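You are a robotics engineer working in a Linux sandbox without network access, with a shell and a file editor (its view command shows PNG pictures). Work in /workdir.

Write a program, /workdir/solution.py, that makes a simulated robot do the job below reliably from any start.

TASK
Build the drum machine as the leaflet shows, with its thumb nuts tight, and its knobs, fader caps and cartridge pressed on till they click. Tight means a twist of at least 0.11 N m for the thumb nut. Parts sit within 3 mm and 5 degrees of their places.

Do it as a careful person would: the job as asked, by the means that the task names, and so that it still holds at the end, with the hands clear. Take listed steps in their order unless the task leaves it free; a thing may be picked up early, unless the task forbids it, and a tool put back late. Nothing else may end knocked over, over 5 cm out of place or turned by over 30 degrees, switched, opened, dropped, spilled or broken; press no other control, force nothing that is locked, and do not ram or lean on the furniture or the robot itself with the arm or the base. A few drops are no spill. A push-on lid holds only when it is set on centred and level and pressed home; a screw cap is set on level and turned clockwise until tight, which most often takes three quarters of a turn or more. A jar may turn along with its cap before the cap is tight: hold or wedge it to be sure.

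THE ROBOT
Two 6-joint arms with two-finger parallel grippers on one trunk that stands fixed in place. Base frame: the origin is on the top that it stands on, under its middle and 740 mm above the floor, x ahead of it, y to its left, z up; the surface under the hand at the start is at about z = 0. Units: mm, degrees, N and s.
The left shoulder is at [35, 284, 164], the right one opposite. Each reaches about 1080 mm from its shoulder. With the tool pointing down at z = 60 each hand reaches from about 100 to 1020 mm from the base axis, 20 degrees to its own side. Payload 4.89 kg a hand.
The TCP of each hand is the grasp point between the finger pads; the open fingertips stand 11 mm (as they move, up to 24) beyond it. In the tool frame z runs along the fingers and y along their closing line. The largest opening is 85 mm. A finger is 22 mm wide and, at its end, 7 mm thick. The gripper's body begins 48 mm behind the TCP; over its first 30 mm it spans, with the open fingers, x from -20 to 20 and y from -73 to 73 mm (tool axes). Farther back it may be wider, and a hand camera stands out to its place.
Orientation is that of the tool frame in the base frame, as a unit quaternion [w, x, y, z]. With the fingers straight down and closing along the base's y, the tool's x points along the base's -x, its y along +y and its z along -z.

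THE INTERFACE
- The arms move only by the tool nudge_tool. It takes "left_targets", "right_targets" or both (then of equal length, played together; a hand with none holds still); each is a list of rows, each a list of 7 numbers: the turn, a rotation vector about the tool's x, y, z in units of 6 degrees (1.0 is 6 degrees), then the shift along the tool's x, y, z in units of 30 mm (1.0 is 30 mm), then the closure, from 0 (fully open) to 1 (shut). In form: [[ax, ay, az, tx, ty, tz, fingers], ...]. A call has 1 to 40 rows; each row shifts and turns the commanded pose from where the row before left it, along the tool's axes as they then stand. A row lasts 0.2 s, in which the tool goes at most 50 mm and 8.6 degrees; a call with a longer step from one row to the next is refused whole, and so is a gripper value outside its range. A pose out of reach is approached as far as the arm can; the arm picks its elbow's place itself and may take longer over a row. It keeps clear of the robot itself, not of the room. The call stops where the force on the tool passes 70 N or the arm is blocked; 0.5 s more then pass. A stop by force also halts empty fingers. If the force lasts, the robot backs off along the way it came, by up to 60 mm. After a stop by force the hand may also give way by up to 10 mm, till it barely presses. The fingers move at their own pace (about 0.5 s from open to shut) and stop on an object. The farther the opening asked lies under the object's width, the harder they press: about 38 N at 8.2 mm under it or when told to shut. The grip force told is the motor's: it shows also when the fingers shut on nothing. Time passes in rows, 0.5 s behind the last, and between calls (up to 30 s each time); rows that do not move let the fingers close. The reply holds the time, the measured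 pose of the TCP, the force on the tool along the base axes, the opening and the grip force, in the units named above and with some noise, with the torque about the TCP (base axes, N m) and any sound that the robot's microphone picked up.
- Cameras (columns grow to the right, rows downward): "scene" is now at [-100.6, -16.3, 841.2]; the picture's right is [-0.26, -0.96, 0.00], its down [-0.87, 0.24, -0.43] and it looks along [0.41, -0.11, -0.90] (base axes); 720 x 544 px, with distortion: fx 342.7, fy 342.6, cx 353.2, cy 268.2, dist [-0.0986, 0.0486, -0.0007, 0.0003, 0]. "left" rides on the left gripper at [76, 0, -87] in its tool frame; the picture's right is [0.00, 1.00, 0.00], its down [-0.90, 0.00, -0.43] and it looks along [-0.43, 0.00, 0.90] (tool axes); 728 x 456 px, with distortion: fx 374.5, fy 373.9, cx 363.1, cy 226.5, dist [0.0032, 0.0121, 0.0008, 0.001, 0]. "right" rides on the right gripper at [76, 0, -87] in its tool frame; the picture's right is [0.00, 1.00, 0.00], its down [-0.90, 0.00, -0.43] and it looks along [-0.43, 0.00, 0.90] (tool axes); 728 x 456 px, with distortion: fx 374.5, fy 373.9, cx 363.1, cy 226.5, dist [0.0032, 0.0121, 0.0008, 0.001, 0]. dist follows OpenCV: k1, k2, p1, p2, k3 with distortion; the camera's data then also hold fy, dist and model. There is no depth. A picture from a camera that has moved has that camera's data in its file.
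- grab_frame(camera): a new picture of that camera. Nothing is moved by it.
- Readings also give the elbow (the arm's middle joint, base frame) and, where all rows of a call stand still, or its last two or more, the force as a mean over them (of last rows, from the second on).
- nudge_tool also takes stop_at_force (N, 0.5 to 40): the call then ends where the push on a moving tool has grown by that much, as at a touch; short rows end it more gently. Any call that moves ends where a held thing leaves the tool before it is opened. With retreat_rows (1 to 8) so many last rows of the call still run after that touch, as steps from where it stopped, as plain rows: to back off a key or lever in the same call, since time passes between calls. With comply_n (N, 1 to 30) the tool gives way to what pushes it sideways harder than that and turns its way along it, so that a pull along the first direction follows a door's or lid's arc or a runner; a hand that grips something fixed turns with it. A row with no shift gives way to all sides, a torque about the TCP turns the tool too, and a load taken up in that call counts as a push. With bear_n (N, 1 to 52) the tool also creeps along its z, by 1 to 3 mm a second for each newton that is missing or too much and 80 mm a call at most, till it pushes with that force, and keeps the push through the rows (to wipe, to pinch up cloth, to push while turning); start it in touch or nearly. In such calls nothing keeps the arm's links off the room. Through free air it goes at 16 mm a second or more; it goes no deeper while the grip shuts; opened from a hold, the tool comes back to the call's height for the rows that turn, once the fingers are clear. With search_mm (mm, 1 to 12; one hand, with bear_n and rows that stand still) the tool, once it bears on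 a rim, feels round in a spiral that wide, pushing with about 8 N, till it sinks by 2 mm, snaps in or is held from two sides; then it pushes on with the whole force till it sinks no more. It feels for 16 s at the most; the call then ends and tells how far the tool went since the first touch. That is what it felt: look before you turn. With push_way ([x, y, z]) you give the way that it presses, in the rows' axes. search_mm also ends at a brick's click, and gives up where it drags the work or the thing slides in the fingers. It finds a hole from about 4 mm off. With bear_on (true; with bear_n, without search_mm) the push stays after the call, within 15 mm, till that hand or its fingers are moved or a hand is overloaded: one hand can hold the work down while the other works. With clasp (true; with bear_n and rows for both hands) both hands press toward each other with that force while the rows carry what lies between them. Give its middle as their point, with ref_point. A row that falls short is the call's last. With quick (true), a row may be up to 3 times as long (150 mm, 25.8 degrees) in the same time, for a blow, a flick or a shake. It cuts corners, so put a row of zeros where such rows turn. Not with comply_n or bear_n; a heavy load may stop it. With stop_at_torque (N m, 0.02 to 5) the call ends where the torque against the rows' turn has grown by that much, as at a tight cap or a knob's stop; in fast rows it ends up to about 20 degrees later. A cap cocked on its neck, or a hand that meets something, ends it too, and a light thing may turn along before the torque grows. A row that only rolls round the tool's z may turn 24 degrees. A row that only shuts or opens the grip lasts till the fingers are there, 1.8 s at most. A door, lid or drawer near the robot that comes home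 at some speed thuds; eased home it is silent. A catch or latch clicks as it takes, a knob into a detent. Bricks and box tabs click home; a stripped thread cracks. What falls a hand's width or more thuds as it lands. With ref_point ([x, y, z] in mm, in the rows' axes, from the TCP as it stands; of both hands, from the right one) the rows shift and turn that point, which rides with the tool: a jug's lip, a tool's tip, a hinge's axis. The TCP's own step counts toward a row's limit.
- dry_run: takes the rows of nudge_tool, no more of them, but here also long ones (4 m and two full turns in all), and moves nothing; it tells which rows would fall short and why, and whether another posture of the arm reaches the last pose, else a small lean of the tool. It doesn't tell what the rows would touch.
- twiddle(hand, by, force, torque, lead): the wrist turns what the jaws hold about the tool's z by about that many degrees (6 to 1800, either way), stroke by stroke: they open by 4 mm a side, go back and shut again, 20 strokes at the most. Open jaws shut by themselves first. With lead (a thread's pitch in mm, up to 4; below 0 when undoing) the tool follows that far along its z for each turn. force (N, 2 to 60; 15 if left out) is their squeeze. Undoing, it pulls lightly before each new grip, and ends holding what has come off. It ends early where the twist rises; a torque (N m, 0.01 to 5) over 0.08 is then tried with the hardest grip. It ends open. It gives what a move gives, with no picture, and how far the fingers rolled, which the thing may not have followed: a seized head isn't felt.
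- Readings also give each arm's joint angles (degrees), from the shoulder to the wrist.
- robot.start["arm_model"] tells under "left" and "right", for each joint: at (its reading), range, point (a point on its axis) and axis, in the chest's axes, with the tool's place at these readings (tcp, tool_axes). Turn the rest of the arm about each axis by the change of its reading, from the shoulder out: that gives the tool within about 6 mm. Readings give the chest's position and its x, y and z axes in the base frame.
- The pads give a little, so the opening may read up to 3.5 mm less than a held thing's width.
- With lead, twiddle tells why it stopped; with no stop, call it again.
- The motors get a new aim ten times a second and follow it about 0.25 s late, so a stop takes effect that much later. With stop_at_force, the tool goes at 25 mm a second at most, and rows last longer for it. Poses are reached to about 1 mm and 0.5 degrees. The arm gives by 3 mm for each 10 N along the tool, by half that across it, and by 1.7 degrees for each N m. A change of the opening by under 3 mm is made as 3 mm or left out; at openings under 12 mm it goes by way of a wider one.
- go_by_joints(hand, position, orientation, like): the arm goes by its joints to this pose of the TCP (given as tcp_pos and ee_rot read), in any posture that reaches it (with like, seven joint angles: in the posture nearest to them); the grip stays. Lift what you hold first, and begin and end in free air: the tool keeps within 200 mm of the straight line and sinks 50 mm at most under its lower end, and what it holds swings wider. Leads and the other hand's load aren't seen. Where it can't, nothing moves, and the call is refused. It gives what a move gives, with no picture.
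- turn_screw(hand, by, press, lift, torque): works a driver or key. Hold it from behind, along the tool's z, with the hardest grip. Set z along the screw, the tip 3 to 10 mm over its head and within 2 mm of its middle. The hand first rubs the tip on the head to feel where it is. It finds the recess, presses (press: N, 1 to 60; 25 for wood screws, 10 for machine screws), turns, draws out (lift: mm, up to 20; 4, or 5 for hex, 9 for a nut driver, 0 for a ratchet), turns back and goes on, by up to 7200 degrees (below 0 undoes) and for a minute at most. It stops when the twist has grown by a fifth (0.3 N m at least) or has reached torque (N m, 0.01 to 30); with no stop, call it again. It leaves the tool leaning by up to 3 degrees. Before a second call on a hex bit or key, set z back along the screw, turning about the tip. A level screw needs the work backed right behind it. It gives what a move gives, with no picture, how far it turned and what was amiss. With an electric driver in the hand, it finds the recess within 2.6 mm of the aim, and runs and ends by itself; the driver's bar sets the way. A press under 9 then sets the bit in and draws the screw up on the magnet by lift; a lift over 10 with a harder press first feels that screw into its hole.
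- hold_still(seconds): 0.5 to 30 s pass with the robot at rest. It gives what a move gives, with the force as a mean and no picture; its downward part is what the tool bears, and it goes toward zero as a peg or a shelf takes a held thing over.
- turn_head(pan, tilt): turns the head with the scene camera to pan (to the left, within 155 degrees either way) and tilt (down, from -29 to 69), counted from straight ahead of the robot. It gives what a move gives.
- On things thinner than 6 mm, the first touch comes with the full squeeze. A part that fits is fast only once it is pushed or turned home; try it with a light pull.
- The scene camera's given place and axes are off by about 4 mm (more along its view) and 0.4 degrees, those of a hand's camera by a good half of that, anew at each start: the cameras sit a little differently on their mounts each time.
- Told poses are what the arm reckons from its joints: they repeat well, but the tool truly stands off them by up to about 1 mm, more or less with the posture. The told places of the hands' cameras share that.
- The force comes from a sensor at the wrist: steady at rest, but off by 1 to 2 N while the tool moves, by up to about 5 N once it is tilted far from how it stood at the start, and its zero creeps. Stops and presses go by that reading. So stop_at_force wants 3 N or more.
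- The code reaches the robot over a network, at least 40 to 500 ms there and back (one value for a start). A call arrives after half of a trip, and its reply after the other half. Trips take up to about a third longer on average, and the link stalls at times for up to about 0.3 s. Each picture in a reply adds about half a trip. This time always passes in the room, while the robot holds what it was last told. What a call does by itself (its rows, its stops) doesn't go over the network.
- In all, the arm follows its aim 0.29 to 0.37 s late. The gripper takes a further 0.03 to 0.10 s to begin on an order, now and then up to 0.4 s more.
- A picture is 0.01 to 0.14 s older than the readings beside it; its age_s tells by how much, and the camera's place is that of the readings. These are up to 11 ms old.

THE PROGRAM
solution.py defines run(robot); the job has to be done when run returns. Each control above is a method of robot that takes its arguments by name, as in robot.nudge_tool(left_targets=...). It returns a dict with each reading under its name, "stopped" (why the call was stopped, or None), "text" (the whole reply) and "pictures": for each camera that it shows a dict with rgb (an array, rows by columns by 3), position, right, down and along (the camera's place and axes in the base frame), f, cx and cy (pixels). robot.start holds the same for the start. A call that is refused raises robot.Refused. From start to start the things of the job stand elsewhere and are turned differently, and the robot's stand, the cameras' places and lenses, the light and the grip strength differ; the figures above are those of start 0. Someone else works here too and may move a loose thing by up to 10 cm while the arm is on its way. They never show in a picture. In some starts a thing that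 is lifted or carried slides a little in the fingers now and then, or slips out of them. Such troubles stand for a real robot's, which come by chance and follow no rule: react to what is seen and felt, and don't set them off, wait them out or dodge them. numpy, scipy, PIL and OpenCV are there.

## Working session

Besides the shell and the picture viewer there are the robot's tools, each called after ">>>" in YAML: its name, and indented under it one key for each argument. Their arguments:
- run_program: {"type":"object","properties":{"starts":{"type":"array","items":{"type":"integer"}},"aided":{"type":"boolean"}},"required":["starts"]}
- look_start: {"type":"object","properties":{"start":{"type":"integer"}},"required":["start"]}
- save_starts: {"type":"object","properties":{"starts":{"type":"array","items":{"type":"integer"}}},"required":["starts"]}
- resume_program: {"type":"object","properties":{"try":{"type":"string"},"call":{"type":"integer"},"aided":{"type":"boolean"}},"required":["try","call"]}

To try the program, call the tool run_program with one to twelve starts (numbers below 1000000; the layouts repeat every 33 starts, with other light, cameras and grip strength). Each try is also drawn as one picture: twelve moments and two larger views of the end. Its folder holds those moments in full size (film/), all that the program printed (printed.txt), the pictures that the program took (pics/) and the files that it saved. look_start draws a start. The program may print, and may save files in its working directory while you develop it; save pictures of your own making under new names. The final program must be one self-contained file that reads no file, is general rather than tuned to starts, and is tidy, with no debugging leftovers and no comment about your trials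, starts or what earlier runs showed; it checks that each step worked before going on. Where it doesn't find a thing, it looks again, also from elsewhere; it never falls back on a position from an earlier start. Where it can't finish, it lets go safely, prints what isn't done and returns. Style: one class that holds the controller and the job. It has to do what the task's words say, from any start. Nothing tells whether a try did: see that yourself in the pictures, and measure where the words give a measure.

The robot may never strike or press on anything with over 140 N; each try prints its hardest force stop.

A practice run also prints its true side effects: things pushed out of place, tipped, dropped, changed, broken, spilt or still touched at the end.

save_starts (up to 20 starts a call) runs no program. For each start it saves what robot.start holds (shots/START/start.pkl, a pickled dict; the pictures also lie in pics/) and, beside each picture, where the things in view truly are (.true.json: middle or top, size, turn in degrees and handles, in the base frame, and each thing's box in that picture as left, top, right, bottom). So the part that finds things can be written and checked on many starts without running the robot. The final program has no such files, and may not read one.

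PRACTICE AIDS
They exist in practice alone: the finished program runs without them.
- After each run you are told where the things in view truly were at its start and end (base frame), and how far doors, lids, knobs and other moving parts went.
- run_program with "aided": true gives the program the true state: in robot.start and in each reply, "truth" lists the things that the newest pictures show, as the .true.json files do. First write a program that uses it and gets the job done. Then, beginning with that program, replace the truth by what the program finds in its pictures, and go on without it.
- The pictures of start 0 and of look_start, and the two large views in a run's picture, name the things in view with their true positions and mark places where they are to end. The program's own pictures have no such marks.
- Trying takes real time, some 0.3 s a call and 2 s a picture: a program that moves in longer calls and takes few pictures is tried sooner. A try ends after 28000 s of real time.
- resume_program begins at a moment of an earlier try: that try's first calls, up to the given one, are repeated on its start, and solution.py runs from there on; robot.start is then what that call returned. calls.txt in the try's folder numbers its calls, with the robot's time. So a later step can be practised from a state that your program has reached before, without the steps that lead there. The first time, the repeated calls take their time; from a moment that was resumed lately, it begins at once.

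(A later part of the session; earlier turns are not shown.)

```bash
cd /workdir && cat src/d_kit.py src/x_debug.py e8.py dev.py
```

```text
# ---------------------------------------------------------------- the kit
# Case and panel share a frame: x along the long side, y to the back, z up from the underside.

COLOURS = ("red", "yellow", "green", "blue")
COLUMNS = (-92.0, -48.0, -4.0, 40.0)
WELL_ROWS = (-11.0, -55.0)
POT_ROW = 50.0
STUDS = ((-130.0, 70.0), (130.0, -70.0), (130.0, 70.0), (-130.0, -70.0))
LEVERS = ((75.0, -45.0), (103.0, -20.0))
SOCKET = (84.0, 50.0)
BOARD, PANEL_SEAT, PANEL_THICKNESS, PITCH = 14.0, 34.0, 3.0, 0.8


def block(half_x, half_y, bottom, top, x=0.0, y=0.0):
    return np.array([(x + a * half_x, y + b * half_y, z) for z in (bottom, top) for a in (-1, 1) for b in (-1, 1)])


def drum(radius, bottom, top, x=0.0, y=0.0, count=24):
    return np.vstack([ring_edges(x, y, z, radius, count)[:, :3] for z in (bottom, top)])


CASE_EDGES = np.vstack(
    [ring_edges(x, y, BOARD, 9, 12) for x in COLUMNS for y in WELL_ROWS]
    + [frame_edges(x, y, 18.8, 16.5, 16.5) for x in COLUMNS for y in WELL_ROWS]
    + [frame_edges(-26, -33, 18.8, 87, 43)]
    + [frame_edges(x, POT_ROW, z, 8, 8, facing, 5) for x in COLUMNS for z, facing in ((14.4, 1), (27.7, -1))]
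    + [frame_edges(x, -32, 27.6, 5, 32) for x, _ in LEVERS]
    + [line_edges((-140, side * 84.6, 33.8), (140, side * 84.6, 33.8), 28, (0, -side, 0)) for side in (-1, 1)]
    + [line_edges((side * 154.7, -80, 32.8), (side * 154.7, 80, 32.8), 16, (-side, 0, 0)) for side in (-1, 1)])
PANEL_EDGES = np.vstack(
    [ring_edges(x, POT_ROW, PANEL_THICKNESS, 16, 24) for x in COLUMNS]
    + [frame_edges(x, 10, PANEL_THICKNESS, 18, 2) for x in COLUMNS]
    + [frame_edges(x, y, PANEL_THICKNESS, 15.1, 15.1, 1) for x in COLUMNS for y in WELL_ROWS]
    + [ring_edges(x, y, PANEL_THICKNESS, 3.25, 8, 1) for x, y in STUDS]
    + [frame_edges(x, -32, PANEL_THICKNESS, 2.6, 25.5, 1) for x, _ in LEVERS]
    + [frame_edges(*SOCKET, PANEL_THICKNESS, 22.1, 6.1, 1), frame_edges(0, 0, PANEL_THICKNESS, 145, 85, -1, 7, 0.35)])

# Where the case and the panel have the colours of parts.
CASE_MARKS = {colour: [block(8, 8, BOARD, 28, x, POT_ROW)] for x, colour in zip(COLUMNS, COLOURS)}
CASE_MARKS["yellow"] += ([drum(9, BOARD, BOARD, x, y) for x in COLUMNS for y in WELL_ROWS]
                         + [drum(6, BOARD, PANEL_SEAT, x, y) for x, y in STUDS])
HANDLES = [block(6, 34, 0, 36, x) for x in (-131, 131)]
PANEL_MARKS = {colour: [drum(16, 3, 3, x, POT_ROW), block(18, 2, 3, 3, x, 10)] for x, colour in zip(COLUMNS, COLOURS)}
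PANEL_MARKS["black"] = HANDLES + [block(22, 6, 3, 3, *SOCKET)] + [block(2.6, 26, 3, 3, x, -32) for x, _ in LEVERS]

# Each part as convex blocks about its own axis, and the ways in which it can rest.
SHAPES = {"pad": [block(15.7, 15.7, 0, 4), np.vstack([block(13.65, 13.65, 4, 26), block(11, 11, 5, 30)])],
          "knob": [np.vstack([drum(10.3, 0, 2), drum(8.6, 17, 18)[24:]])],
          "nut": [drum(9.3, 5.8, 15), drum(5.5, 0, 5.8)],
          "cap": [np.vstack([block(12, 7, 0, 10.4), block(9, 6, 11, 16.6)])],
          "cartridge": [block(20, 5.3, 0, 46.3)]}
STANDING = np.eye(4)
CAP_LYING = shift(y=8, z=7) @ turn(x=90)
IN_HOLDER = np.eye(4)
AS_LAID_OUT = {"pad": [STANDING], "knob": [STANDING], "nut": [STANDING], "cap": [CAP_LYING, STANDING],
               "cartridge": [IN_HOLDER]}
YAW_PERIOD = {"pad": 90, "knob": 1, "nut": 1, "cap": 360, "cartridge": 180}
KINDS_OF = {"red": ("pad", "knob"), "yellow": ("pad", "knob", "nut"), "green": ("pad", "knob"),
            "blue": ("pad", "knob"), "black": ("cap",), "orange": ("cartridge",)}
COMPASS = ring_edges(0, 0, 0, 1, 20)[:, :2]


# ---------------------------------------------------------------- finding things in a view

def find_unit(view, edges, height, floor=0.0, tipping=0.2):
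    """The case or the panel that rests at floor, from two of its four coloured marks at this height; or None."""
    marks = []
    for x, colour in zip(COLUMNS, COLOURS):
        for blob in blobs(view, colour):
            spot = on_level(view, blob.middle, height)[0]
            width = np.ptp(on_level(view, blob.hull, height)[:, :2] @ COMPASS.T, axis=0)
            if blob.bare < 0.5 and 10 < width.min() and width.max() < 44:
                marks.append((x, spot))
    best = None
    for (x, spot), (other_x, other) in itertools.combinations(marks, 2):
        way = other - spot
        if x == other_x or abs(np.linalg.norm(way) - (other_x - x)) > 6 + tipping:
            continue
        guess = flat(*spot[:2], np.degrees(np.arctan2(way[1], way[0])), floor) @ shift(-x, -POT_ROW)
        if best is not None and apart(guess, best.pose)[0] < 15 and apart(guess, best.pose)[1] < 8:
            continue
        fit = fit_edges(view, edges, guess, [5, 5, 1 + 2.5 * tipping, tipping, tipping, 3], (9, 6, 6, 4, 3, 2, 2))
        if fit.share > 0.6 and fit.count > (120 if best is None else best.count):
            best = fit
    return best


def refind(view, edges, pose, spread, hidden=None):
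    """The fit of the case or the panel close to where it is expected, or None."""
    best = max((fit_edges(view, edges, pose, spread, reaches, hidden)
                for reaches in ((5, 3, 2, 2), (8, 5, 3, 2, 2), (14, 10, 7, 5, 3, 2, 2))), key=lambda fit: fit.count)
    return best if best.count >= 35 and best.share > (0.55 if best.count > 70 else 0.7) else None


def find_loose_panel(view):
    """The panel, lying on the table or else askew on something; or None."""
    fits = (find_unit(view, PANEL_EDGES, floor + PANEL_THICKNESS, floor, tipping)
            for floor, tipping in ((0, 0.2), (48, 3.0), (24, 5.0)))
    return next((fit for fit in fits if fit is not None), None)


def find_held_panel(view, grip):
    """The tool's pose at which this grip would put the panel where it is seen to hang; it may have turned or sagged."""
    edges = moved_edges(inverse(grip), PANEL_EDGES)
    fits = (refind(view, edges, view.tool @ turn(sag, pitch, yaw), [3, 1, 3, 2, 2, 2])
            for sag, pitch, yaw in itertools.product((0, -3, 3), (0, -4, 4), (0, -4, 4, -8, 8)))
    return max((fit for fit in fits if fit is not None), key=lambda fit: fit.count, default=None)


def visible_blocks(kind, rest):
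    blocks = [apply(rest, piece) for piece in SHAPES[kind]]
    return [np.maximum(piece, [-99, -99, 15]) for piece in blocks] if rest is IN_HOLDER else blocks


def match_part(view, blob, kind, colour, rest):
    """The pose in which a part of this kind, resting so, explains the blob best; or None."""
    blocks = visible_blocks(kind, rest)
    corners = np.vstack(blocks)
    spot = on_level(view, blob.middle, corners[:, 2].min() + np.ptp(corners[:, 2]) / 2)[0]
    scale = scale_at(view, spot)
    period = YAW_PERIOD[kind] if lean(rest) < 30 else 360
    guesses = [flat(*spot[:2], yaw) for yaw in range(0, period, 10)]
    misses = ((blob.hull @ COMPASS.T).max(0) + 1.2
              - (project(view, [apply(guess, corners) for guess in guesses]) @ COMPASS.T).max(1))
    slides = misses @ COMPASS / 10
    errors = np.sqrt(np.mean((misses - slides @ COMPASS.T) ** 2, axis=1))
    best, tipping = None, 3.0 if rest is IN_HOLDER else 0.01
    for index in range(len(guesses)):
        if errors[index] > min(errors[index - 1], errors[(index + 1) % len(errors)], 1.0 + 1.8 * scale):
            continue
        here, there = on_level(view, [blob.middle, blob.middle + slides[index]], spot[2])
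        fit = fit_edges(view, blocks, shift(*(there - here)) @ guesses[index], [3, 3, 0.01, tipping, 0.01, 10],
                        (4, 3, 2, 2), paint=paint_of(view, colour))
        merit = fit.share - 0.15 * errors[index] / (1 + scale)
        if fit.share > 0.5 and (best is None or merit > best.merit):
            level = flat(*apply(fit.pose, [0, 0, 36 * (rest is IN_HOLDER)])[:2], heading(fit.pose))
            best = SimpleNamespace(kind=kind, colour=colour, pose=level @ rest, merit=merit, scale=scale,
                                   pixel=blob.middle)
    return best


def has_bore(view, pose):
    """Whether the middle of this part's top is much darker than the ring around it."""
    middle = sample(view.light, project(view, apply(pose, ring_edges(0, 0, 15, 1, 6)[:, :3]))).mean()
    return middle < np.median(sample(view.light, project(view, apply(pose, ring_edges(0, 0, 15, 6, 12)[:, :3])))) - 0.3


def find_parts(view):
    """The loose parts that stand or lie on the bare table in a view."""
    parts = []
    for colour, kinds in KINDS_OF.items():
        for blob in blobs(view, colour):
            if blob.cut > 0.1 or blob.bare < {"orange": 0.0, "black": 0.6}.get(colour, 0.35):
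                continue
            matches = [match_part(view, blob, kind, colour, rest) for kind in kinds
                       for rest in ([STANDING] if kind == "cartridge" and blob.bare > 0.6 else AS_LAID_OUT[kind])]
            matches = [match for match in matches if match is not None]
            if colour == "yellow" and any(match.kind != "pad" and has_bore(view, match.pose) for match in matches):
                matches = [match for match in matches if match.kind == "nut"]
            else:
                matches = [match for match in matches if match.kind != "nut"]
            if matches:
                parts.append(max(matches, key=lambda match: match.merit))
    return parts


# ---------------------------------------------------------------- finding a part that has fallen

def corners_of(kind, pose=STANDING):
    return apply(pose, np.vstack(SHAPES[kind]))


def attitudes(kind):
    """Turns, about 15 degrees apart, that cover the ways in which a part can lie."""
    return [turn(z=yaw) @ turn(x=tilt) @ turn(z=roll) for tilt in range(0, 181, 15)
            for yaw in np.linspace(0, 360, 1 + int(24 * np.sin(np.radians(tilt))), endpoint=False)
            for roll in range(0, min(180, YAW_PERIOD[kind]), 15)]


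def length_of(kind):
    return corners_of(kind)[:, 2].max()


def is_about_as_large(blob, kind, scale):
    return 0.3 < blob.area / (length_of(kind) * np.ptp(SHAPES[kind][0][:, 0]) * scale ** 2) < 2.6


def sight(view, kind, colour, spot):
    """How far the blob at a spot reaches in each direction, and where it ends in plain sight; or None."""
    scale, pixel = scale_at(view, spot), project(view, spot)
    near = [blob for blob in blobs(view, colour, 7)
            if np.linalg.norm(blob.middle - pixel) < 30 * scale and is_about_as_large(blob, kind, scale)]
    if not near:
        return None
    blob = min(near, key=lambda blob: np.linalg.norm(blob.middle - pixel))
    reach = blob.hull @ COMPASS.T
    return SimpleNamespace(view=view, scale=scale, middle=blob.middle, reach=reach.max(0) + 1.2,
                           whole=sample(view.hidden, blob.hull[reach.argmax(0)] + 2 * COMPASS, 1)[:, 0] < 0.1)


def fit_fallen(sights, kind, spot, floor):
    """The pose in which a part on this floor explains its outlines in several views best, and the misfit in mm."""
    centred = shift(z=-length_of(kind) / 2)
    corners, whole = corners_of(kind, centred), np.concatenate([seen.whole for seen in sights])
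    slides = np.kron(np.eye(len(sights)), COMPASS)

    def excess(points):
        return np.concatenate([((project(seen.view, points) @ COMPASS.T).max(-2) - seen.reach) / seen.scale
                               for seen in sights], -1)

    def misses(x, pose):
        points = apply(nudged(pose, x), corners)
        over = excess(points) + slides @ x[7:] + x[6]
        return np.r_[np.where(whole, over, np.minimum(over, 0.1 * over)), x[6:], points[:, 2].min() - floor]

    spot = least_squares(lambda x: np.concatenate([project(seen.view, x) - seen.middle for seen in sights]), spot).x
    poses = [shift(*spot) @ attitude for attitude in attitudes(kind)]
    over = excess(np.array([apply(pose, corners) for pose in poses]))
    slopes, weights = excess(spot + np.eye(3)[:, None]) - excess(spot[None]), np.where(whole, 1, 0.2)
    ways = -(weights * over) @ np.linalg.pinv(weights * slopes)
    over += ways @ slopes
    guesses = []
    for index in np.argsort(np.maximum(-over, weights * over).sum(1))[:150]:
        if all(poses[index][:3, 2] @ guess[:3, 2] < 0.85 for guess in guesses):
            guesses.append(shift(*ways[index]) @ poses[index])
    fits = [(least_squares(misses, np.zeros(7 + 2 * len(sights)), loss="soft_l1", f_scale=0.3, args=(guess,),
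                           x_scale=[1, 1, 1, 5, 5, 5] + [1] * (1 + 2 * len(sights)), max_nfev=20), guess)
            for guess in guesses[:8]]
    fit, guess = min(fits, key=lambda pair: pair[0].cost)
    pose = nudged(guess, fit.x) @ centred
    return label_up([seen.view for seen in sights], pose) if kind == "cartridge" else pose, np.abs(fit.fun).mean()


def label_up(views, pose):
    """The cartridge's pose with its top at the end where the label is, which shows on both broad faces."""
    def paleness(pose):
        faces = [(view, apply(pose, [(x, 5.3 * side, z) for x in range(-10, 11, 4) for z in (30, 34, 38)]))
                 for view in views for side in (-1, 1)
                 if side * unit(view.pose[:3, 3] - pose[:3, 3]) @ pose[:3, 1] > 0.25]
        return sum(np.median(sample(view.tint[..., 1], project(view, face))) for view, face in faces)

    return max((pose, pose @ shift(z=length_of("cartridge")) @ turn(y=180)), key=paleness)


import pickle, zlib, base64, time, traceback, sys
np.set_printoptions(suppress=True, precision=1, linewidth=200)
LOG=open('log.txt','w')
def log(*a): print(*[round(float(x),1) if isinstance(x,float) else x for x in a],file=LOG,flush=True)
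def six(T): return np.r_[T[:3,3],rotvec(turn(z=-heading(T))@T)[:2],heading(T)]
def tsix(T): return six(T@DOWN)
class Spy:
    def __init__(s,r,n): s.r=r; s.n=n; s.start=r.start; s.Refused=r.Refused; s.last={}
    def __getattr__(s,k):
        f=getattr(s.r,k)
        def g(**a):
            s.n+=1; r=f(**a); s.last=r
            o={k:(round(float(v),2) if isinstance(v,float) else v) for k,v in a.items() if not k.endswith('targets')}
            h='left' if 'left_targets' in a or a.get('hand')=='left' else 'right'
            o.pop('push_way',0);o.pop('hand',0)
            if k!='grab_frame':
                st=r.get('stopped') or ''
                odd=(st and 'changed by as much' not in st and 'two sides' not in st and 'torque asked' not in st) or r.get('heard','snap')!='snap'
                known=[a+b for a in HANDS for b in ('_tcp_pos','_ee_rot','_wrist_force','_moment','_width','_gripper_force','_joint angles','_elbow',"_mean force"," joints allow a turn about the tool's z of")]+['stopped','text','clock','chest position','chest axes','head pan, tilt','truth','pictures']
                log('  !#%d'%s.n if odd else '   .%d'%s.n,k[:5],h[0],o or '',r[h+'_tcp_pos'],'F',r[h+'_wrist_force'],'w',r[h+'_width'],st[:130] if odd else st[-0:60].replace('the force on the tool','')[:45],{k[-40:]:str(v)[:120] for k,v in r.items() if k not in known and not k.startswith(('stopped in','stops so','hardest'))} or '')
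            return r
        return g
class Debug(DrumMachineBuilder):
    def __init__(s,robot):
        st=pickle.loads(zlib.decompress(base64.b64decode(STATE))) if STATE else None
        super().__init__(Spy(robot,st['n'] if st else 0))
        s.step=0;s.rec=0
        if st: vars(s).update(st['vars']); s.sounds='';s.mount={h:s.mount.get(h,MOUNT) for h in HANDS}
    def checkpoint(s,name):
        v={k:x for k,x in vars(s).items() if k!='robot'};v['reading']={k:x for k,x in v['reading'].items() if k!='pictures'}
        open('state_%s.b64'%name,'wb').write(base64.b64encode(zlib.compress(pickle.dumps(dict(n=s.robot.n,vars=v)))))
    def look(s,hand):
        v=super().look(hand);s.view=None
        d={k:x for k,x in vars(v).items() if k in('pose','lens','dist','tool')}
        d.update(rgb=v.rgb.astype(np.uint8),hand=hand,width=s.width(hand),wood=s.wood[hand],case=s.case,panel=s.panel,fitted=s.fitted,truth=s.robot.last.get('truth'),plan=getattr(s,'plan',None),held=s.held is not None,loose=s.loose)
        pickle.dump(d,open('v%04d.pkl'%s.robot.n,'wb'));log('   .%d look'%s.robot.n,hand[0])
        p=s.held
        if p is not None and hasattr(p,'part'):
            f=fit_edges(v,placed(inverse(p.grip),SHAPES[p.part.kind]),v.tool,[1.5,0.3,3.0,0.2,1.5,0.2],(14,8,5,3,2,2),paint=paint_of(v,p.part.colour));d=inverse(v.tool)@f.pose
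            log('  held #%d'%s.robot.n,p.part.kind,d[:3,3],rotvec(d),'%.2f %d'%(f.share,f.count),[(np.round(apply(inverse(v.tool@inverse(p.grip)),t['centre'])-[0,0,t['size'][2]/2*(t['tilt']<30)],1),t['tilt']) for t in s.robot.last.get('truth',[]) if p.part.kind in t['name'] and t['centre'][2]>75])
        return v
    def take(s,plan):
        s.plan=plan
        log(' take #%d'%s.robot.n,plan.part.colour,plan.part.kind,plan.hand,six(plan.part.pose),'cost %.0f'%plan.cost,'' if plan.seat is not None else 'RELAY %s'%tsix(plan.goal@plan.grip),'tool',tsix(plan.part.pose@plan.grip)[3:])
        r=super().take(plan)
        if not r: log('  !take FAILED #%d'%s.robot.n,s.width(plan.hand),'seen',plan.part.seen,six(plan.part.pose))
        return r
    def holds(s,plan):
        was=s.held;r=super().holds(plan)
        if was is not None and not r: log('  !LOST #%d'%s.robot.n,s.width(plan.hand),tsix(s.tool(plan.hand)))
        return r
    def inspect(s,kind,colour,spot):
        n=s.robot.n;p=super().inspect(kind,colour,spot);T=[(t['centre'],t['tilt']) for t in s.robot.last.get('truth',[]) if kind in t['name'] and np.hypot(*np.subtract(t['centre'],spot)[:2])<25]
        log('  !inspect #%d-%d'%(n,s.robot.n),colour,kind,spot,p and (corners_of(kind,p.pose).mean(0),'tilt %.0f low %.1f'%(np.degrees(np.arccos(p.pose[2,2])),corners_of(kind,p.pose)[:,2].min())),T);return p
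    def recover(s,*a):
        s.rec+=1;r=super().recover(*a);s.rec-=1;log('  !recover #%d'%s.robot.n,r,'t=%.0f cpu=%.0f'%(s.reading['clock'],time.process_time()));return r
    def pick_up(s,plan):
        super().pick_up(plan)
        if s.rec: log('  !pick_up #%d'%s.robot.n,plan.hand,s.held is not None,'w',s.width(plan.hand),plan.width,'cost %.0f'%plan.cost,'lean %.0f -> %.0f'%(lean(plan.part.pose@plan.grip),lean(plan.goal@plan.grip)),'goal tilt %.0f'%np.degrees(np.arccos(plan.goal[2,2])))
    def insert(s,plan):
        n=s.robot.n;r=super().insert(plan);d=s.tool(plan.hand)-s.case@plan.seat@plan.grip
        log('  %sinsert #%d'%('' if r else '!',s.robot.n),plan.part.kind,r,d[:3,3],s.sounds,'case',six(s.case)[[0,1,2,5]]);return r
    def make_fast(s,plan):
        r=super().make_fast(plan);log('  %sfast #%d'%('' if r[0] else '!',s.robot.n),plan.part.kind,r[0],r[1],s.sounds);return r
    def scout(s,*a):
        super().scout(*a)
        if s.step: log('  !scout #%d'%s.robot.n,a[0],np.array(a[1:]))
    def find_case(s,*a):
        b=s.case;r=super().find_case(*a)
        if s.step and (not r or max(apart(b,s.case))>4): log('  !case #%d'%s.robot.n,r,six(b),six(s.case))
        return r
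    def take_panel(s,plan):
        s.plan=None;log(' panel #%d'%s.robot.n,plan.hand,six(s.panel),'cost %.0f'%plan.cost,tsix(plan.grip));r=super().take_panel(plan)
        if not r: log('  !take_panel FAILED #%d'%s.robot.n)
        return r
    def lay_panel(s,plan):
        r=super().lay_panel(plan);log('  %slay_panel #%d'%('' if r else '!',s.robot.n),r,s.panel is not None and six(inverse(s.case)@s.panel));return r
    def panel_in_hand(s,plan):
        g=super().panel_in_hand(plan)
        log('  panel in hand #%d'%s.robot.n,None if g is None else (tsix(plan.grip),six(inverse(s.case)@g)),[(t['centre'],t['yaw'],t['tilt']) for t in s.robot.last.get('truth',[]) if 'panel' in t['name']])
        return g
    def calibrate(s,hand):
        super().calibrate(hand);d=inverse(MOUNT)@s.mount[hand];log(' mount',hand,d[:3,3],rotvec(d)*10)
    def fly(s,hand,goal,*k):
        r=super().fly(hand,goal,*k)
        if not r: log('  !fly FAILED #%d'%s.robot.n,hand,tsix(goal),tsix(s.tool(hand)))
        return r
    def survey(s):
        super().survey();log(' survey',six(s.case),s.panel is not None and six(s.panel),{k:sum(p.kind==k for p in s.loose) for k in KINDS})
    def steps(s):
        def wrap(i,name,f):
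            def g():
                s.step=i;s.checkpoint('%02d'%i)
                log('== %d %s #%d t=%.0f cpu=%.0f'%(i,name,s.robot.n,s.reading['clock'],time.process_time()));f()
            return g
        return [(name,wrap(i,name,f)) for i,(name,f) in enumerate(super().steps()) if s.step<=i<UNTIL]
def run(robot):
    s=Debug(robot)
    try: script(s)
    except Exception: log('  !CRASH',traceback.format_exc());print('CRASH')
    s.step+=1;s.checkpoint('last');log('END #%d t=%.0f'%(s.robot.n,s.reading['clock']))
def script(s): s.build()

class Dropper(Debug):
    def bring(s,plan,goal):
        h=plan.hand
        if s.armed and not s.rec and s.holds(plan):
            s.armed=False;rng=s.rng;end=at_height(goal@plan.grip,CARRY);u=rng.choice([0,rng.uniform(.2,.9),1],p=[.3,.35,.35])
            way=route(h,s.aim[h],end);T=s.aim[h] if u==0 else end if u==1 else way[int(u*len(way))]
            if s.travel(h,T):
                room=s.room()
                for _ in range(20):
                    D=at_height(T,rng.uniform(100,140))@turn(*rng.uniform(-1,1,2)*rng.choice([1,25,35]),0)
                    if pose_cost(h,raised(D,-10),40,room)<10: s.move(h,[D]);break
                s.grip(h,plan.width+10);s.grip(h,0);s.move(h,[T]);log('  !DROP #%d'%s.robot.n,plan.part.colour,plan.part.kind,float(u),tsix(s.aim[h]))
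                s.checkpoint('d%02d'%s.step)
        return super().bring(plan,goal)
def script(s):
    s.__class__=Dropper;s.rng=np.random.default_rng(int(abs(s.reading['left_joint angles'][0])*100)%1000+SEED)
    for name,f in s.steps():
        s.armed=s.rng.random()<(PD if name!='cartridge' else 1)
        try: f()
        except RuntimeError as e:
            log('  !STOPPED',e)
            if s.held is not None or name=='panel': break
    s.clear_away()
PD=.5;SEED=0
import glob,pickle,sys,time
open('/tmp/all.py','w').write(''.join(open(f).read() for f in sorted(glob.glob('/workdir/src/[a-g]_*.py'))));exec(compile(open('/tmp/all.py').read(),'/tmp/all.py','exec'))
from geo import tile
np.set_printoptions(suppress=True,precision=2,linewidth=150)
def hview(e,fix=np.zeros(6)):
    (tag,rd),c,r=e;p=r['pictures'][c];tool=told_pose(p)@inverse(MOUNT);tool[:3,3]=rd[c+'_tcp_pos']
    v=make_view(p,nudged(tool@MOUNT,fix));v.tool=tool;v.hidden=covered(v,[apply(tool,b) for b in hand_blocks(rd[c+'_width'])]);return v
def draw(v,E=None,pose=None,zoom=1,pts=None,hid=None):
    im=cv2.resize((255*(v.rgb/255)**.75).astype(np.uint8),None,fx=zoom,fy=zoom,interpolation=cv2.INTER_CUBIC)
    if E is not None:
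        s,px,n=edges_in_sight(v,moved_edges(pose,E),v.hidden if hid is None else hid);o,f=nearest_contrast(v.rgb,px,n,2)
        for u,g in zip((px+.5)*zoom-.5,f&(abs(o)<.7)): cv2.circle(im,(int(u[0]*16),int(u[1]*16)),16,(0,255,255) if g else (255,0,255),-1,cv2.LINE_AA,4)
    if pts is not None:
        for u in (pts+.5)*zoom-.5: cv2.circle(im,(int(u[0]*16),int(u[1]*16)),10,(255,0,255),-1,cv2.LINE_AA,4)
    return im
def ld(n): return pickle.load(open(glob.glob(f'/workdir/runs/{n}_*/pics.pkl')[0],'rb'))
def six(T): return np.r_[T[:3,3],rotvec(turn(z=-heading(T))@T)[:2],heading(T)]
from scipy.optimize import least_squares
def refine(model,d0,views,poses,spread=[3,3,2,.5,.5,1],reaches=(4,3,2,2),pr=.05):
    keys=list(d0);nk=len(keys);x=np.r_[list(d0.values()),np.zeros(6*len(views))].astype(float);x0=x.copy()
    for reach in reaches:
        E=model(dict(zip(keys,x)));obs=[]
        for i,v in enumerate(views):
            s,px,n=edges_in_sight(v,moved_edges(nudged(poses[i],x[nk+6*i:nk+6*i+6]),E),v.hidden);o,f=nearest_contrast(v.rgb,px,n,reach);obs.append((np.flatnonzero(s)[f],(px+n*o[:,None])[f],n[f]))
        def g(x):
            E=model(dict(zip(keys,x)))
            return np.concatenate([((project(v,apply(nudged(poses[i],x[nk+6*i:nk+6*i+6]),E[s,:3]))-q)*n).sum(1) for i,(v,(s,q,n)) in enumerate(zip(views,obs))]+[(x-x0)[:nk]*pr,x[nk:]/np.tile(spread,len(views))])
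        r=g(x);J=np.stack([(g(x+1e-4*e)-r)/1e-4 for e in np.eye(len(x))],1)
        for k in range(6):
            r=g(x);w=1/(1+(r/(reach*.25))**2);w[-len(x):]=1;x=x-np.linalg.solve(J.T@(J*w[:,None]),J.T@(w*r))
    print({k:round(float(v),2) for k,v in zip(keys,x)},np.median(abs(r)))
    return dict(zip(keys,x)),[nudged(p,x[nk+6*i:nk+6*i+6]) for i,p in enumerate(poses)]
import json
SURVEYS={int(p.split('start')[1].split('/')[0]):p for p in sorted(glob.glob('/workdir/runs/01[12]_*/pics.pkl'))}
def truth(k): return json.load(open(f'/workdir/shots/{k%33}/pics/000_scene.true.json'))['things']
def refine_sil(model,d0,views,pose,colour,spread=[1,1,.4,.01,.01,3],pr=.2,reaches=(6,4,3,2,2),lean_=0.01):
    keys=list(d0);nk=len(keys);x=np.r_[list(d0.values()),-.6,np.zeros(6),np.zeros(6*len(views))].astype(float);x0=x.copy()
    PO=lambda x,i:nudged(nudged(pose,x[nk+1:nk+7]),x[nk+7+6*i:nk+13+6*i])
    for reach in reaches:
        B=model(dict(zip(keys,x)));obs=[]
        D=[np.vstack(model(dict(zip(keys,x[:nk]+1e-3*e))))-np.vstack(B) for e in np.eye(nk)];A=np.vstack(B)
        for i,v in enumerate(views):
            E=outline(v,B,PO(x,i));s,px,n=edges_in_sight(v,moved_edges(PO(x,i),E),v.hidden);o,f=nearest_contrast(paint_of(v,colour or v.colour),px,n,reach)
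            E=E[s][f];rel=A[None]-E[:,None,:3];al=(rel*E[:,None,3:6]).sum(2);on=np.linalg.norm(rel-al[...,None]*E[:,None,3:6],axis=2)<1e-5
            ia=np.where(on&(al<0),al,-1e9).argmax(1);ib=np.where(on&(al>=0),al,1e9).argmin(1);r=np.arange(len(E));t=(-al[r,ia]/(al[r,ib]-al[r,ia]))[:,None]
            obs.append((ia,ib,t,(px+n*o[:,None])[f],n[f]))
        def g(x):
            A=np.vstack(model(dict(zip(keys,x))))
            return np.concatenate([((project(v,apply(PO(x,i),A[ia]*(1-t)+A[ib]*t))-q)*n).sum(1)+x[nk] for i,(v,(ia,ib,t,q,n)) in enumerate(zip(views,obs))]+[(x-x0)[:nk]*(pr if reach<5 else 9),(x-x0)[nk:nk+7]/[.3,9,9,.01,lean_,.01,20],x[nk+7:]/np.tile(spread,len(views))])
        r=g(x);J=np.stack([(g(x+1e-4*e)-r)/1e-4 for e in np.eye(len(x))],1)
        for k in range(6):
            r=g(x);w=1/(1+(r/(reach*.3))**2);w[-len(x):]=1;x=x-np.linalg.solve(J.T@(J*w[:,None]),J.T@(w*r))
    print({k:round(float(v),2) for k,v in zip(keys,x)},x[nk:nk+7],np.median(abs(r)).round(2),x[nk+7:].reshape(-1,6)[:,2])
    out=[]
    for i,v in enumerate(views):
        B=model(dict(zip(keys,x)));px=project(v,apply(PO(x,i),outline(v,B,PO(x,i))[:,:3]));c=px.mean(0).astype(int);r=int(abs(px-c).max()+6)
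        out.append(cv2.resize(draw(v,zoom=3,pts=px)[max(0,c[1]-r)*3:(c[1]+r)*3,max(0,c[0]-r)*3:(c[0]+r)*3],(200,200),interpolation=cv2.INTER_AREA))
    return out

def vload(run,n):
    d=pickle.load(open(rdir(run)+f'/v{n:04d}.pkl','rb'));v=SimpleNamespace(**d);v.rgb=v.rgb.astype(np.float32)
    v.hidden=np.zeros(v.rgb.shape[:2],bool);v.hidden=covered(v,placed(v.tool,hand_blocks(v.width)));weigh_colours(v,v.wood);return v
def vlist(run): return sorted(int(f[-8:-4]) for f in glob.glob(rdir(run)+'/v????.pkl'))
def crop(v,P,r=60,zoom=3,pts=None,E=None,pose=None):
    c=project(v,P).astype(int);im=draw(v,E,pose,zoom=zoom,pts=pts);im=np.pad(im,((r*zoom*2,)*2,(r*zoom*2,)*2,(0,0)));c=np.clip(c,-r,[728+r,456+r])
    return im[(c[1]+r)*zoom:(c[1]+3*r)*zoom,(c[0]+r)*zoom:(c[0]+3*r)*zoom]
def state(run,name):
    import zlib,base64
    return pickle.loads(zlib.decompress(base64.b64decode(open(rdir(run)+f'/state_{name}.b64').read())))
def rdir(run):
    import os
    return f'/workdir/runs/{run}' if os.path.isdir(f'/workdir/runs/{run}') else glob.glob(f'/workdir/runs/{run}*')[0]
def bot(run,name):
    b=DrumMachineBuilder(SimpleNamespace(start=state(run,name)['vars']['reading']));vars(b).update(state(run,name)['vars']);return b
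def save(ims,cols,f=1):
    h=max(i.shape[0] for i in ims);w=max(i.shape[1] for i in ims);ims=[np.pad(i,((0,h-i.shape[0]),(0,w-i.shape[1]),(0,0))) for i in ims];ims+=[ims[0]*0]*(-len(ims)%cols)
    cv2.imwrite('/workdir/view/a.png',cv2.resize(np.vstack([np.hstack(ims[i:i+cols]) for i in range(0,len(ims),cols)]),None,fx=f,fy=f,interpolation=cv2.INTER_AREA)[...,::-1])
```

```bash
cd /workdir && cat src/a_geom.py src/b_body.py src/c_see.py
```

```text
import functools
import itertools
from types import SimpleNamespace

import cv2
import numpy as np
from scipy.ndimage import gaussian_filter1d
from scipy.optimize import least_squares
from scipy.spatial.transform import Rotation


# ---------------------------------------------------------------- poses (4 x 4, mm and degrees)

def shift(x=0.0, y=0.0, z=0.0):
    pose = np.eye(4)
    pose[:3, 3] = x, y, z
    return pose


def turn(x=0.0, y=0.0, z=0.0):
    """The turn by a rotation vector."""
    pose = np.eye(4)
    pose[:3, :3] = cv2.Rodrigues(np.radians([x, y, z], dtype=float))[0]
    return pose


def flat(x, y, yaw, z=0.0):
    return shift(x, y, z) @ turn(z=yaw)


def inverse(pose):
    return np.linalg.inv(pose)


def apply(pose, points):
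    return np.asarray(points, float) @ pose[:3, :3].T + pose[:3, 3]


def rotvec(pose):
    return Rotation.from_matrix(pose[:3, :3]).as_rotvec(degrees=True)


def heading(pose):
    return np.degrees(np.arctan2(pose[1, 0], pose[0, 0]))


def lean(pose):
    """The angle between the pose's z axis and the vertical."""
    return np.degrees(np.arccos(min(1.0, abs(pose[2, 2]))))


def apart(a, b):
    """The distance and the angle between two poses."""
    return np.linalg.norm(a[:3, 3] - b[:3, 3]), np.linalg.norm(rotvec(inverse(a) @ b))


def raised(pose, dz):
    return shift(z=dz) @ pose


def at_height(pose, z):
    return raised(pose, z - pose[2, 3])


def levelled(pose):
    """The nearest pose that stands upright on the table."""
    return flat(*pose[:2, 3], heading(pose))


def unit(v):
    return v / (np.linalg.norm(v, axis=-1, keepdims=True) + 1e-12)


def wrap(angle):
    return (angle + 180.0) % 360.0 - 180.0


DOWN = turn(y=180)


# ---------------------------------------------------------------- the arms
# The left arm mirrors the right one, so all of this is worked out for the right arm.

HANDS = ("right", "left")
ARM_BASE = np.array([60.0, -420.0, 164.0])
UPPER_ARM, FOREARM, WRIST_SIDE, WRIST_LINK, TOOL_LENGTH = 425.0, 392.0, 134.0, 100.0, 242.0
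JOINT_RANGE = np.array([[-168, 168], [-93, 110], [12, 162], [-64, 271], [20, 160], [-171, 171]])
MIRROR = np.diag([1.0, -1.0, 1.0, 1.0])
UP = np.array([0.0, 0.0, 1.0])


def as_right(hand, pose):
    return pose if hand == "right" else MIRROR @ pose @ MIRROR


def arm_links(joints):
    """Points along the right arm, its sideways axis and its tool pose."""
    pan, lift, elbow, pitch, swing, roll = np.radians(joints)
    ahead, side = np.array([np.cos(pan), np.sin(pan), 0]), np.array([-np.sin(pan), np.cos(pan), 0])

    def along(angle):
        return np.sin(angle) * ahead + np.cos(angle) * UP

    bend = ARM_BASE + UPPER_ARM * along(lift)
    wrist = bend + FOREARM * along(lift + elbow)
    link = along(lift + elbow - pitch + np.pi / 2)
    centre = wrist + WRIST_SIDE * side + WRIST_LINK * link
    z = np.sin(swing) * np.cross(side, link) + np.cos(swing) * side
    x = -np.cos(roll) * link - np.sin(roll) * np.cross(z, link)
    tool = np.eye(4)
    tool[:3] = np.column_stack([x, np.cross(z, x), z, centre + TOOL_LENGTH * z])
    return SimpleNamespace(bend=bend, wrist=wrist, link=link, centre=centre, side=side, tool=tool)


def arm_joints(hand, pose):
    """The joint angles (elbow up) that give this tool pose, or None."""
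    pose = as_right(hand, pose)
    x, z = pose[:3, 0], pose[:3, 2]
    centre = pose[:3, 3] - TOOL_LENGTH * z - ARM_BASE
    radius = np.hypot(centre[0], centre[1])
    if radius < WRIST_SIDE + 10:
        return None
    pan = np.arctan2(centre[1], centre[0]) - np.arcsin(WRIST_SIDE / radius)
    ahead, side = np.array([np.cos(pan), np.sin(pan), 0]), np.array([-np.sin(pan), np.cos(pan), 0])
    link = unit(np.cross(z, side))
    wrist = centre - WRIST_LINK * link
    out, up = wrist @ ahead, wrist[2]
    cosine = (out ** 2 + up ** 2 - UPPER_ARM ** 2 - FOREARM ** 2) / (2 * UPPER_ARM * FOREARM)
    if abs(cosine) > 1:
        return None
    elbow = np.arccos(cosine)
    lift = np.arctan2(out, up) - np.arctan2(FOREARM * np.sin(elbow), UPPER_ARM + FOREARM * cosine)
    pitch = lift + elbow + np.arctan2(link[2], link @ ahead)
    roll = np.arctan2(-x @ np.cross(z, link), -x @ link)
    return np.degrees([pan, lift, elbow, pitch, np.arccos(z @ side), roll])


def route(hand, start, end):
    """Tool poses from start to end, even in the joints and in height, or None."""
    first, last = arm_joints(hand, start), arm_joints(hand, end)
    if first is None or last is None:
        return None
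    count = int(max(apart(start, end)[0] / 80, np.abs(last - first).max() / 40, abs(last[0] - first[0]) / 10)) + 1
    return [at_height(as_right(hand, arm_links(first + t * (last - first)).tool),
                      start[2, 3] + t * (end[2, 3] - start[2, 3]))
            for t in np.linspace(0, 1, count + 1)[1:]]


def steps_along(start, poses, step, angle):
    """Poses at most step and angle apart that lead from start through the given ones."""
    steps = []
    for pose in poses:
        way, spin = pose[:3, 3] - start[:3, 3], rotvec(inverse(start) @ pose)
        count = int(max(np.linalg.norm(way) / step, np.linalg.norm(spin) / angle)) + 1
        steps += [shift(*way * t) @ start @ turn(*spin * t) for t in np.linspace(0, 1, count + 1)[1:]]
        start = pose
    return steps


def nearest_on(way, pose):
    return int(np.argmin([sum(apart(stop, pose)) for stop in way]))


def row_between(start, end, opening):
    change = inverse(start) @ end
    return [*map(float, rotvec(change) / 6), *map(float, change[:3, 3] / 30), float(np.clip(1 - opening / 85, 0, 1))]


def tip_reach(opening):
    """How far the fingertips stand beyond the TCP."""
    return np.sqrt(57.0 ** 2 - (opening / 2 - 5.6) ** 2) - 32.4


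# ---------------------------------------------------------------- the robot's own bulk, as capsules

MAST = np.array([[30, 0, 0, -234, 0, 800, 15], [0, 0, 0, 0, 0, 25, 45]], float)
HAND_CAPSULES = np.array([[0, 0, -90, 0, 0, -150, 60], [0, 0, -170, 0, 0, -260, 48], [0, -42, -59, 0, 42, -59, 33],
                          [0, -20, 10, 0, 20, 10, 20], [91, -10, -98, 91, 10, -98, 14]], float)


def capsules(hand, joints):
    """The arm from the hand down to its base: rows of one end, the other end and the radius."""
    arm = arm_links(joints)
    out = np.empty((13, 7))
    out[:5, :6] = apply(arm.tool, HAND_CAPSULES[:, :6].reshape(-1, 3)).reshape(-1, 6)
    out[:5, 6] = HAND_CAPSULES[:, 6]
    out[5:] = [[*arm.centre, *(arm.centre - 96 * arm.link), 66],
               [*(arm.wrist - 30 * arm.side), *(arm.wrist + 134 * arm.side), 50],
               [*arm.bend, *arm.wrist, 50],
               [*arm.bend, *(arm.bend + 125 * arm.side), 82],
               [*(ARM_BASE + 138 * arm.side), *(arm.bend + 138 * arm.side), 80],
               [*ARM_BASE, *(ARM_BASE + 150 * arm.side), 62],
               [*ARM_BASE[:2], 63, *ARM_BASE[:2], 152, 73],
               [*ARM_BASE[:2], 44, *ARM_BASE[:2], 48, 93]]
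    return out if hand == "right" else out * [1, -1, 1, 1, -1, 1, 1]


def gap(first, second):
    """The least distance between two sets of capsules."""
    along = np.linspace(0, 1, 9)[:, None, None, None]
    offsets = first[:, None, :3] + along * (first[:, None, 3:6] - first[:, None, :3]) - second[:, :3]
    axes = second[:, 3:6] - second[:, :3]
    share = np.clip((offsets * axes).sum(-1) / (axes * axes).sum(-1), 0, 1)
    return (np.linalg.norm(offsets - share[..., None] * axes, axis=-1) - first[:, 6:] - second[:, 6]).min()


def own_clearance(hand, pose):
    """The room between the arm and the rest of its own side at this pose; below zero where it cannot go."""
    joints = arm_joints(hand, pose)
    if joints is None or (joints < JOINT_RANGE[:, 0]).any() or (joints > JOINT_RANGE[:, 1]).any():
        return -1000.0
    body = capsules("right", joints)
    return min(gap(body[:7], body[9:]), gap(body[:10], MAST))


def body_at(hand, poses):
    return np.vstack([capsules(hand, arm_joints(hand, pose)) for pose in poses])


def hand_blocks(opening):
    """The fingers and their links as convex blocks in the tool frame."""
    tip, inner = tip_reach(opening), opening / 2

    def layer(half, near, far, z):
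        return [(side * half, y, z) for side in (-1, 1) for y in (near, far)]

    blocks = [layer(11.3, inner, inner + 7.5, tip) + layer(11.3, inner, inner + 8, tip - 38),
              layer(8, inner + 5, inner + 12, tip - 11) + layer(14, inner + 1, inner + 19, tip - 42),
              layer(19.5, inner, inner + 18, tip - 45) + layer(15, inner + 20, inner + 33, tip - 55)
              + layer(19.5, 6, 64 + opening / 10, -85)]
    return [np.array(block) * [1, side, 1] for block in blocks for side in (1, -1)]


# ---------------------------------------------------------------- pictures

MOUNT = shift(75.8, 0, -87.7) @ turn(y=-25.5) @ turn(z=90)


def told_pose(picture):
    left, _, right = np.linalg.svd(np.column_stack([picture["right"], picture["down"], picture["along"]]))
    pose = shift(*picture["position"])
    pose[:3, :3] = left @ right
    return pose


def make_view(picture, pose):
    lens = np.array([[picture["f"], 0, picture["cx"]], [0, picture["fy"], picture["cy"]], [0, 0, 1]])
    rgb = np.asarray(picture["rgb"], np.float32)
    return SimpleNamespace(rgb=rgb, pose=pose, lens=lens, dist=np.array(picture["dist"], float),
                           hidden=np.zeros(rgb.shape[:2], bool))


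def project(view, points):
    """The pixels of these points; those behind or far beside the camera land outside the picture."""
    local = (np.asarray(points, float) - view.pose[:3, 3]) @ view.pose[:3, :3]
    depth = np.maximum(local[..., 2], 1e-3)
    x, y = np.clip(local[..., 0] / depth, -2, 2), np.clip(local[..., 1] / depth, -2, 2)
    k1, k2, p1, p2, k3 = view.dist
    r2 = x * x + y * y
    gain = 1 + r2 * (k1 + r2 * (k2 + r2 * k3))
    bent = np.stack([x * gain + 2 * p1 * x * y + p2 * (r2 + 2 * x * x),
                     y * gain + 2 * p2 * x * y + p1 * (r2 + 2 * y * y)], -1)
    return bent * np.diag(view.lens)[:2] + view.lens[:2, 2]


def on_level(view, pixels, z):
    """Where the rays of these pixels meet the level z."""
    plain = cv2.undistortPoints(np.asarray(pixels, float).reshape(-1, 1, 2), view.lens, view.dist).reshape(-1, 2)
    rays = np.column_stack([plain, np.ones(len(plain))]) @ view.pose[:3, :3].T
    return view.pose[:3, 3] + rays * ((z - view.pose[2, 3]) / np.minimum(rays[:, 2:], -0.05))


def scale_at(view, spot):
    """Pixels to the mm at this spot."""
    return view.lens[0, 0] / np.linalg.norm(spot - view.pose[:3, 3])


def covered(view, blocks, margin=3):
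    """The mask of the pixels that these convex blocks cover."""
    mask = np.zeros(view.hidden.shape, np.uint8)
    for block in blocks:
        cv2.fillConvexPoly(mask, cv2.convexHull(np.round(project(view, block)).astype(np.int32)), 1)
    return cv2.dilate(mask, np.ones((2 * margin + 1, 2 * margin + 1), np.uint8)) > 0


def large_patches(mask, size):
    return cv2.morphologyEx(mask.astype(np.uint8), cv2.MORPH_OPEN, np.ones((size, size), np.uint8))


def sample(image, pixels, outside=0):
    pixels = np.asarray(pixels, np.float32).reshape(len(pixels), -1, 2)
    return cv2.remap(np.asarray(image, np.float32), pixels[..., 0], pixels[..., 1], cv2.INTER_LINEAR,
                     borderValue=outside)


# ---------------------------------------------------------------- fitting edges
# An edge is a row of a point, its direction, and the side from which it is seen (zero: any).

def line_edges(start, end, count, side=(0, 0, 0)):
    start, end = np.array(start, float), np.array(end, float)
    points = start + (end - start) * np.linspace(0, 1, count + 2)[1:-1, None]
    return np.hstack([points, np.tile([*unit(end - start), *side], (count, 1))])


def ring_edges(x, y, z, radius, count, facing=0):
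    angle = np.arange(count) * 2 * np.pi / count
    out = np.column_stack([np.cos(angle), np.sin(angle), np.zeros(count)])
    return np.hstack([[x, y, z] + radius * out, np.cross(UP, out), facing * out])


def frame_edges(x, y, z, half_x, half_y, facing=0, pitch=6.0, leeway=0.0):
    """A rectangle; with facing 1 its sides count only from without, with -1 only from within, but for some leeway."""
    corners = [np.array([x + a * half_x, y + b * half_y, z]) for a, b in ((-1, -1), (1, -1), (1, 1), (-1, 1))]
    return np.vstack([line_edges(a, b, max(1, int(np.linalg.norm(b - a) / pitch)),
                                 facing * np.cross(unit(b - a), UP) + leeway * UP)
                      for a, b in zip(corners, corners[1:] + corners[:1])])


def moved_edges(pose, edges):
    return np.hstack([apply(pose, edges[:, :3]), edges[:, 3:6] @ pose[:3, :3].T, edges[:, 6:] @ pose[:3, :3].T])


def edges_in_sight(view, edges, hidden):
    """Which edges can be seen, their pixels and their normals in the picture."""
    pixels = project(view, edges[:, :3])
    along = unit(project(view, edges[:, :3] + 0.1 * edges[:, 3:6]) - pixels)
    turned_to = (unit(view.pose[:3, 3] - edges[:, :3]) * edges[:, 6:]).sum(1)
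    seen = ((turned_to > 0.02) | ~edges[:, 6:].any(1)) & (sample(hidden, pixels, 1)[:, 0] < 0.1)
    seen &= ((pixels > 6) & (pixels < np.array(hidden.shape[::-1]) - 7)).all(1)
    return seen, pixels[seen], along[seen] @ [[0, -1], [1, 0]]


def nearest_contrast(image, pixels, normals, reach):
    """How far along each normal the best edge lies, and whether there is one. In a one-channel image only falls count."""
    steps = np.arange(-reach - 3, reach + 3.01, 0.5)
    line = pixels[:, None] + normals[:, None] * steps[:, None]
    across = (normals @ [[0, 1], [-1, 0]])[:, None]
    profile = sum(sample(image, line + k * across) for k in (-1.2, 0, 1.2)) / 3
    if image.ndim == 2:
        slope = -5 * gaussian_filter1d(profile, 1.3, axis=1, order=1)
    else:
        slope = np.linalg.norm(gaussian_filter1d(np.sqrt(profile + 8), 1.3, axis=1, order=1), axis=2)
    before, here, after = slope[:, 5:-7], slope[:, 6:-6], slope[:, 7:-5]
    merit = here * ((here >= before) & (here >= after)) * np.exp(-0.5 * (steps[6:-6] / reach) ** 2)
    rows, best = np.arange(len(pixels)), merit.argmax(1)
    a, b, c = before[rows, best], here[rows, best], after[rows, best]
    return steps[6:-6][best] + 0.25 * (a - c) / np.minimum(a - 2 * b + c, -1e-6), merit[rows, best] > 0.15


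def nudged(pose, change):
    return pose @ shift(*change[:3]) @ turn(*change[3:6])


def outline(view, blocks, pose):
    """The edges of the silhouette of a body of convex blocks, with their normals outward."""
    pixels = [project(view, apply(pose, block)).astype(np.float32) for block in blocks]
    hulls = [cv2.convexHull(corners, clockwise=False, returnPoints=False)[:, 0] for corners in pixels]
    rows = []
    for index, (block, corners, hull) in enumerate(zip(blocks, pixels, hulls)):
        others = [pixels[k][hulls[k]] for k in range(len(blocks)) if k != index]
        for a, b in zip(hull, np.roll(hull, -1)):
            count = min(int(np.linalg.norm(corners[b] - corners[a]) / 3) + 1, 30)
            for t in (np.arange(count) + 0.5) / count:
                spot = corners[a] + t * (corners[b] - corners[a])
                if all(cv2.pointPolygonTest(other, spot.tolist(), False) < 0 for other in others):
                    rows.append([*(block[a] + t * (block[b] - block[a])), *unit(block[b] - block[a]), 0, 0, 0])
    return np.array(rows).reshape(-1, 9)


def fit_edges(view, model, pose, spread, reaches=(8, 5, 3, 2, 2), hidden=None, paint=None):
    """Moves a model, within about spread (mm and degrees along its axes), till its edges lie on the picture's.

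    The model is an array of edges or, with a paint (a map of one colour), a list of blocks whose outline is used.
    Gives the pose, and the share and the count of the edges in sight that were met."""
    hidden = view.hidden if hidden is None else hidden
    change = np.zeros(7)
    prior = np.diag(1 / np.square([*spread, 1e-3 if paint is None else 0.8]))
    fit = SimpleNamespace(pose=pose, share=0.0, count=0)
    for reach in reaches:
        now = nudged(pose, change)
        edges = model if paint is None else outline(view, model, now)
        seen, pixels, normals = edges_in_sight(view, moved_edges(now, edges), hidden)
        if seen.sum() < 10:
            return SimpleNamespace(pose=pose, share=0.0, count=0)
        offsets, found = nearest_contrast(view.rgb if paint is None else paint, pixels, normals, reach)
        offsets -= change[6] - (0 if paint is None else 0.3)
        slopes = [((project(view, apply(nudged(pose, change[:6] + 0.01 * axis), edges[seen, :3])) - pixels)
                   * normals).sum(1) / 0.01 for axis in np.eye(6)]
        slopes, step = np.column_stack(slopes + [np.ones(len(pixels))]), np.zeros(7)
        for scale in (0.6, 0.4, 0.3, 0.25, 0.25, 0.25):
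            weights = found / (1 + ((offsets - slopes @ step) / (scale * reach)) ** 2) ** 2
            step = np.linalg.solve(slopes.T @ (slopes * weights[:, None]) + prior,
                                   slopes.T @ (weights * offsets) - prior @ change)
        change = change + step
        good = found & (np.abs(offsets - slopes @ step) < 0.8)
        fit = SimpleNamespace(pose=nudged(pose, change), share=good.mean(), count=good.sum())
    return fit


def fit_mount(sightings):
    """Where the camera sits on the hand, from pairs of the tool's pose and the case's pose before the camera."""
    first = sightings[0][0] @ MOUNT @ sightings[0][1]
    level = flat(*first[:2, 3], heading(first))

    def misses(x):
        errors = [inverse(nudged(level, x[6:])) @ tool @ nudged(MOUNT, x) @ seen for tool, seen in sightings]
        return np.concatenate([np.r_[error[:3, 3] / 0.35, rotvec(error) / 0.12] for error in errors]
                              + [x / [1.5, 1.5, 2.5, 0.2, 0.2, 0.2, 20, 20, 0.5, 0.1, 0.1, 5]])

    return nudged(MOUNT, least_squares(misses, np.zeros(12), loss="soft_l1", f_scale=2.0).x)


# ---------------------------------------------------------------- colours
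# A tint is log(red / green) and log(blue / green), less the table's, so that light and cast drop out.
# A second tint is that of the same plastic with a sheen on it.

TINTS = {"red": [(0.88, 0.17), (0.5, 0.3)], "yellow": [(0.05, -0.8)], "green": [(-0.9, -0.29), (-0.65, -0.02)],
         "blue": [(-0.6, 0.8)]}


def weigh_colours(view, wood=None):
    """Adds the maps of tint, light and bare table to a view. Gives the table's tint, sought near wood."""
    logs = np.log(cv2.GaussianBlur(view.rgb, (0, 0), 0.7) + 6)
    tint, light = logs[..., ::2] - logs[..., 1:2], logs.max(2)
    some = tint[::4, ::4][~view.hidden[::4, ::4]]
    if wood is None:
        counts, red, blue = np.histogram2d(*some.T, bins=20, range=[[-0.1, 0.5], [-0.75, -0.15]])
        row, column = np.unravel_index(cv2.GaussianBlur(counts, (3, 3), 0).argmax(), counts.shape)
        wood = np.array([red[row], blue[column]]) + 0.015
    for _ in range(3):
        near = some[np.linalg.norm(some - wood, axis=1) < 0.07]
        wood = np.median(near, 0) if len(near) > 1000 else wood
    view.tint = (tint - wood).astype(np.float32)
    woody = (np.linalg.norm(cv2.blur(view.tint, (3, 3)), axis=2) < 0.13) & ~view.hidden
    usual = np.median(light[woody]) if woody.sum() > 5000 else np.median(light)
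    weights = (woody & (light > usual - 0.7)).astype(np.float32)
    view.light = light - (cv2.blur(light * weights, (91, 91)) + 0.02 * usual) / (cv2.blur(weights, (91, 91)) + 0.02)
    view.table = woody & (view.light > -0.6)
    view.paints = {}
    return wood


def paint_of(view, colour):
    """A map that is about 1 on this colour and about 0 on the table."""
    if colour in view.paints:
        return view.paints[colour]
    red, blue = view.tint[..., 0], view.tint[..., 1]
    if colour == "black":
        paint = np.minimum(0.35 * np.clip(2.6 * blue - 1.6 * red, 0, 1) - 0.6 * view.light, 0.3 - 1.5 * view.light)
        paint -= 3 * np.maximum(np.hypot(red, blue) - 0.5, 0)
    elif colour == "orange":
        paint = np.minimum(2.0 * red, -2.6 * blue).clip(0, 1) * np.clip(2.0 + 2.0 * view.light, 0, 1)
        for contour in cv2.findContours((paint > 0.7).astype(np.uint8), cv2.RETR_EXTERNAL, cv2.CHAIN_APPROX_NONE)[0]:
            paint = np.maximum(paint, cv2.fillConvexPoly(np.zeros_like(paint), cv2.convexHull(contour), 0.9))
    else:
        paint = np.max([(a * red + b * blue - np.abs(b * red - a * blue)) / (a * a + b * b) for a, b in TINTS[colour]], 0)
        if colour == "yellow":
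            glare = np.maximum(2 * view.light - 0.5, (view.rgb[..., :2].min(2) - 205) / 40)
            paint = np.maximum(paint, np.minimum(glare, 2.0 - 4 * blue))
    view.paints[colour] = np.clip(paint, 0, 1.2).astype(np.float32)
    return view.paints[colour]


def blobs(view, colour, bridge=1):
    """The patches of one colour, joined over thin gaps: their middle, hull, area and how bare their border is."""
    mask = large_patches((paint_of(view, colour) > 0.42) & ~view.hidden, 3)
    mask = cv2.morphologyEx(mask, cv2.MORPH_CLOSE, np.ones((bridge, bridge), np.uint8))
    found = []
    for contour in cv2.findContours(mask, cv2.RETR_EXTERNAL, cv2.CHAIN_APPROX_NONE)[0]:
        hull = cv2.convexHull(contour)
        moments = cv2.moments(hull)
        if not 50 < moments["m00"] < 40000:
            continue
        middle = np.array([moments["m10"], moments["m01"]]) / moments["m00"]
        rim = contour[:, 0] + 5 * unit(contour[:, 0] - middle)
        found.append(SimpleNamespace(middle=middle, hull=hull[:, 0].astype(float), area=moments["m00"],
                                     bare=sample(view.table, rim).mean(), cut=sample(view.hidden, rim, 1).mean()))
    return found
```

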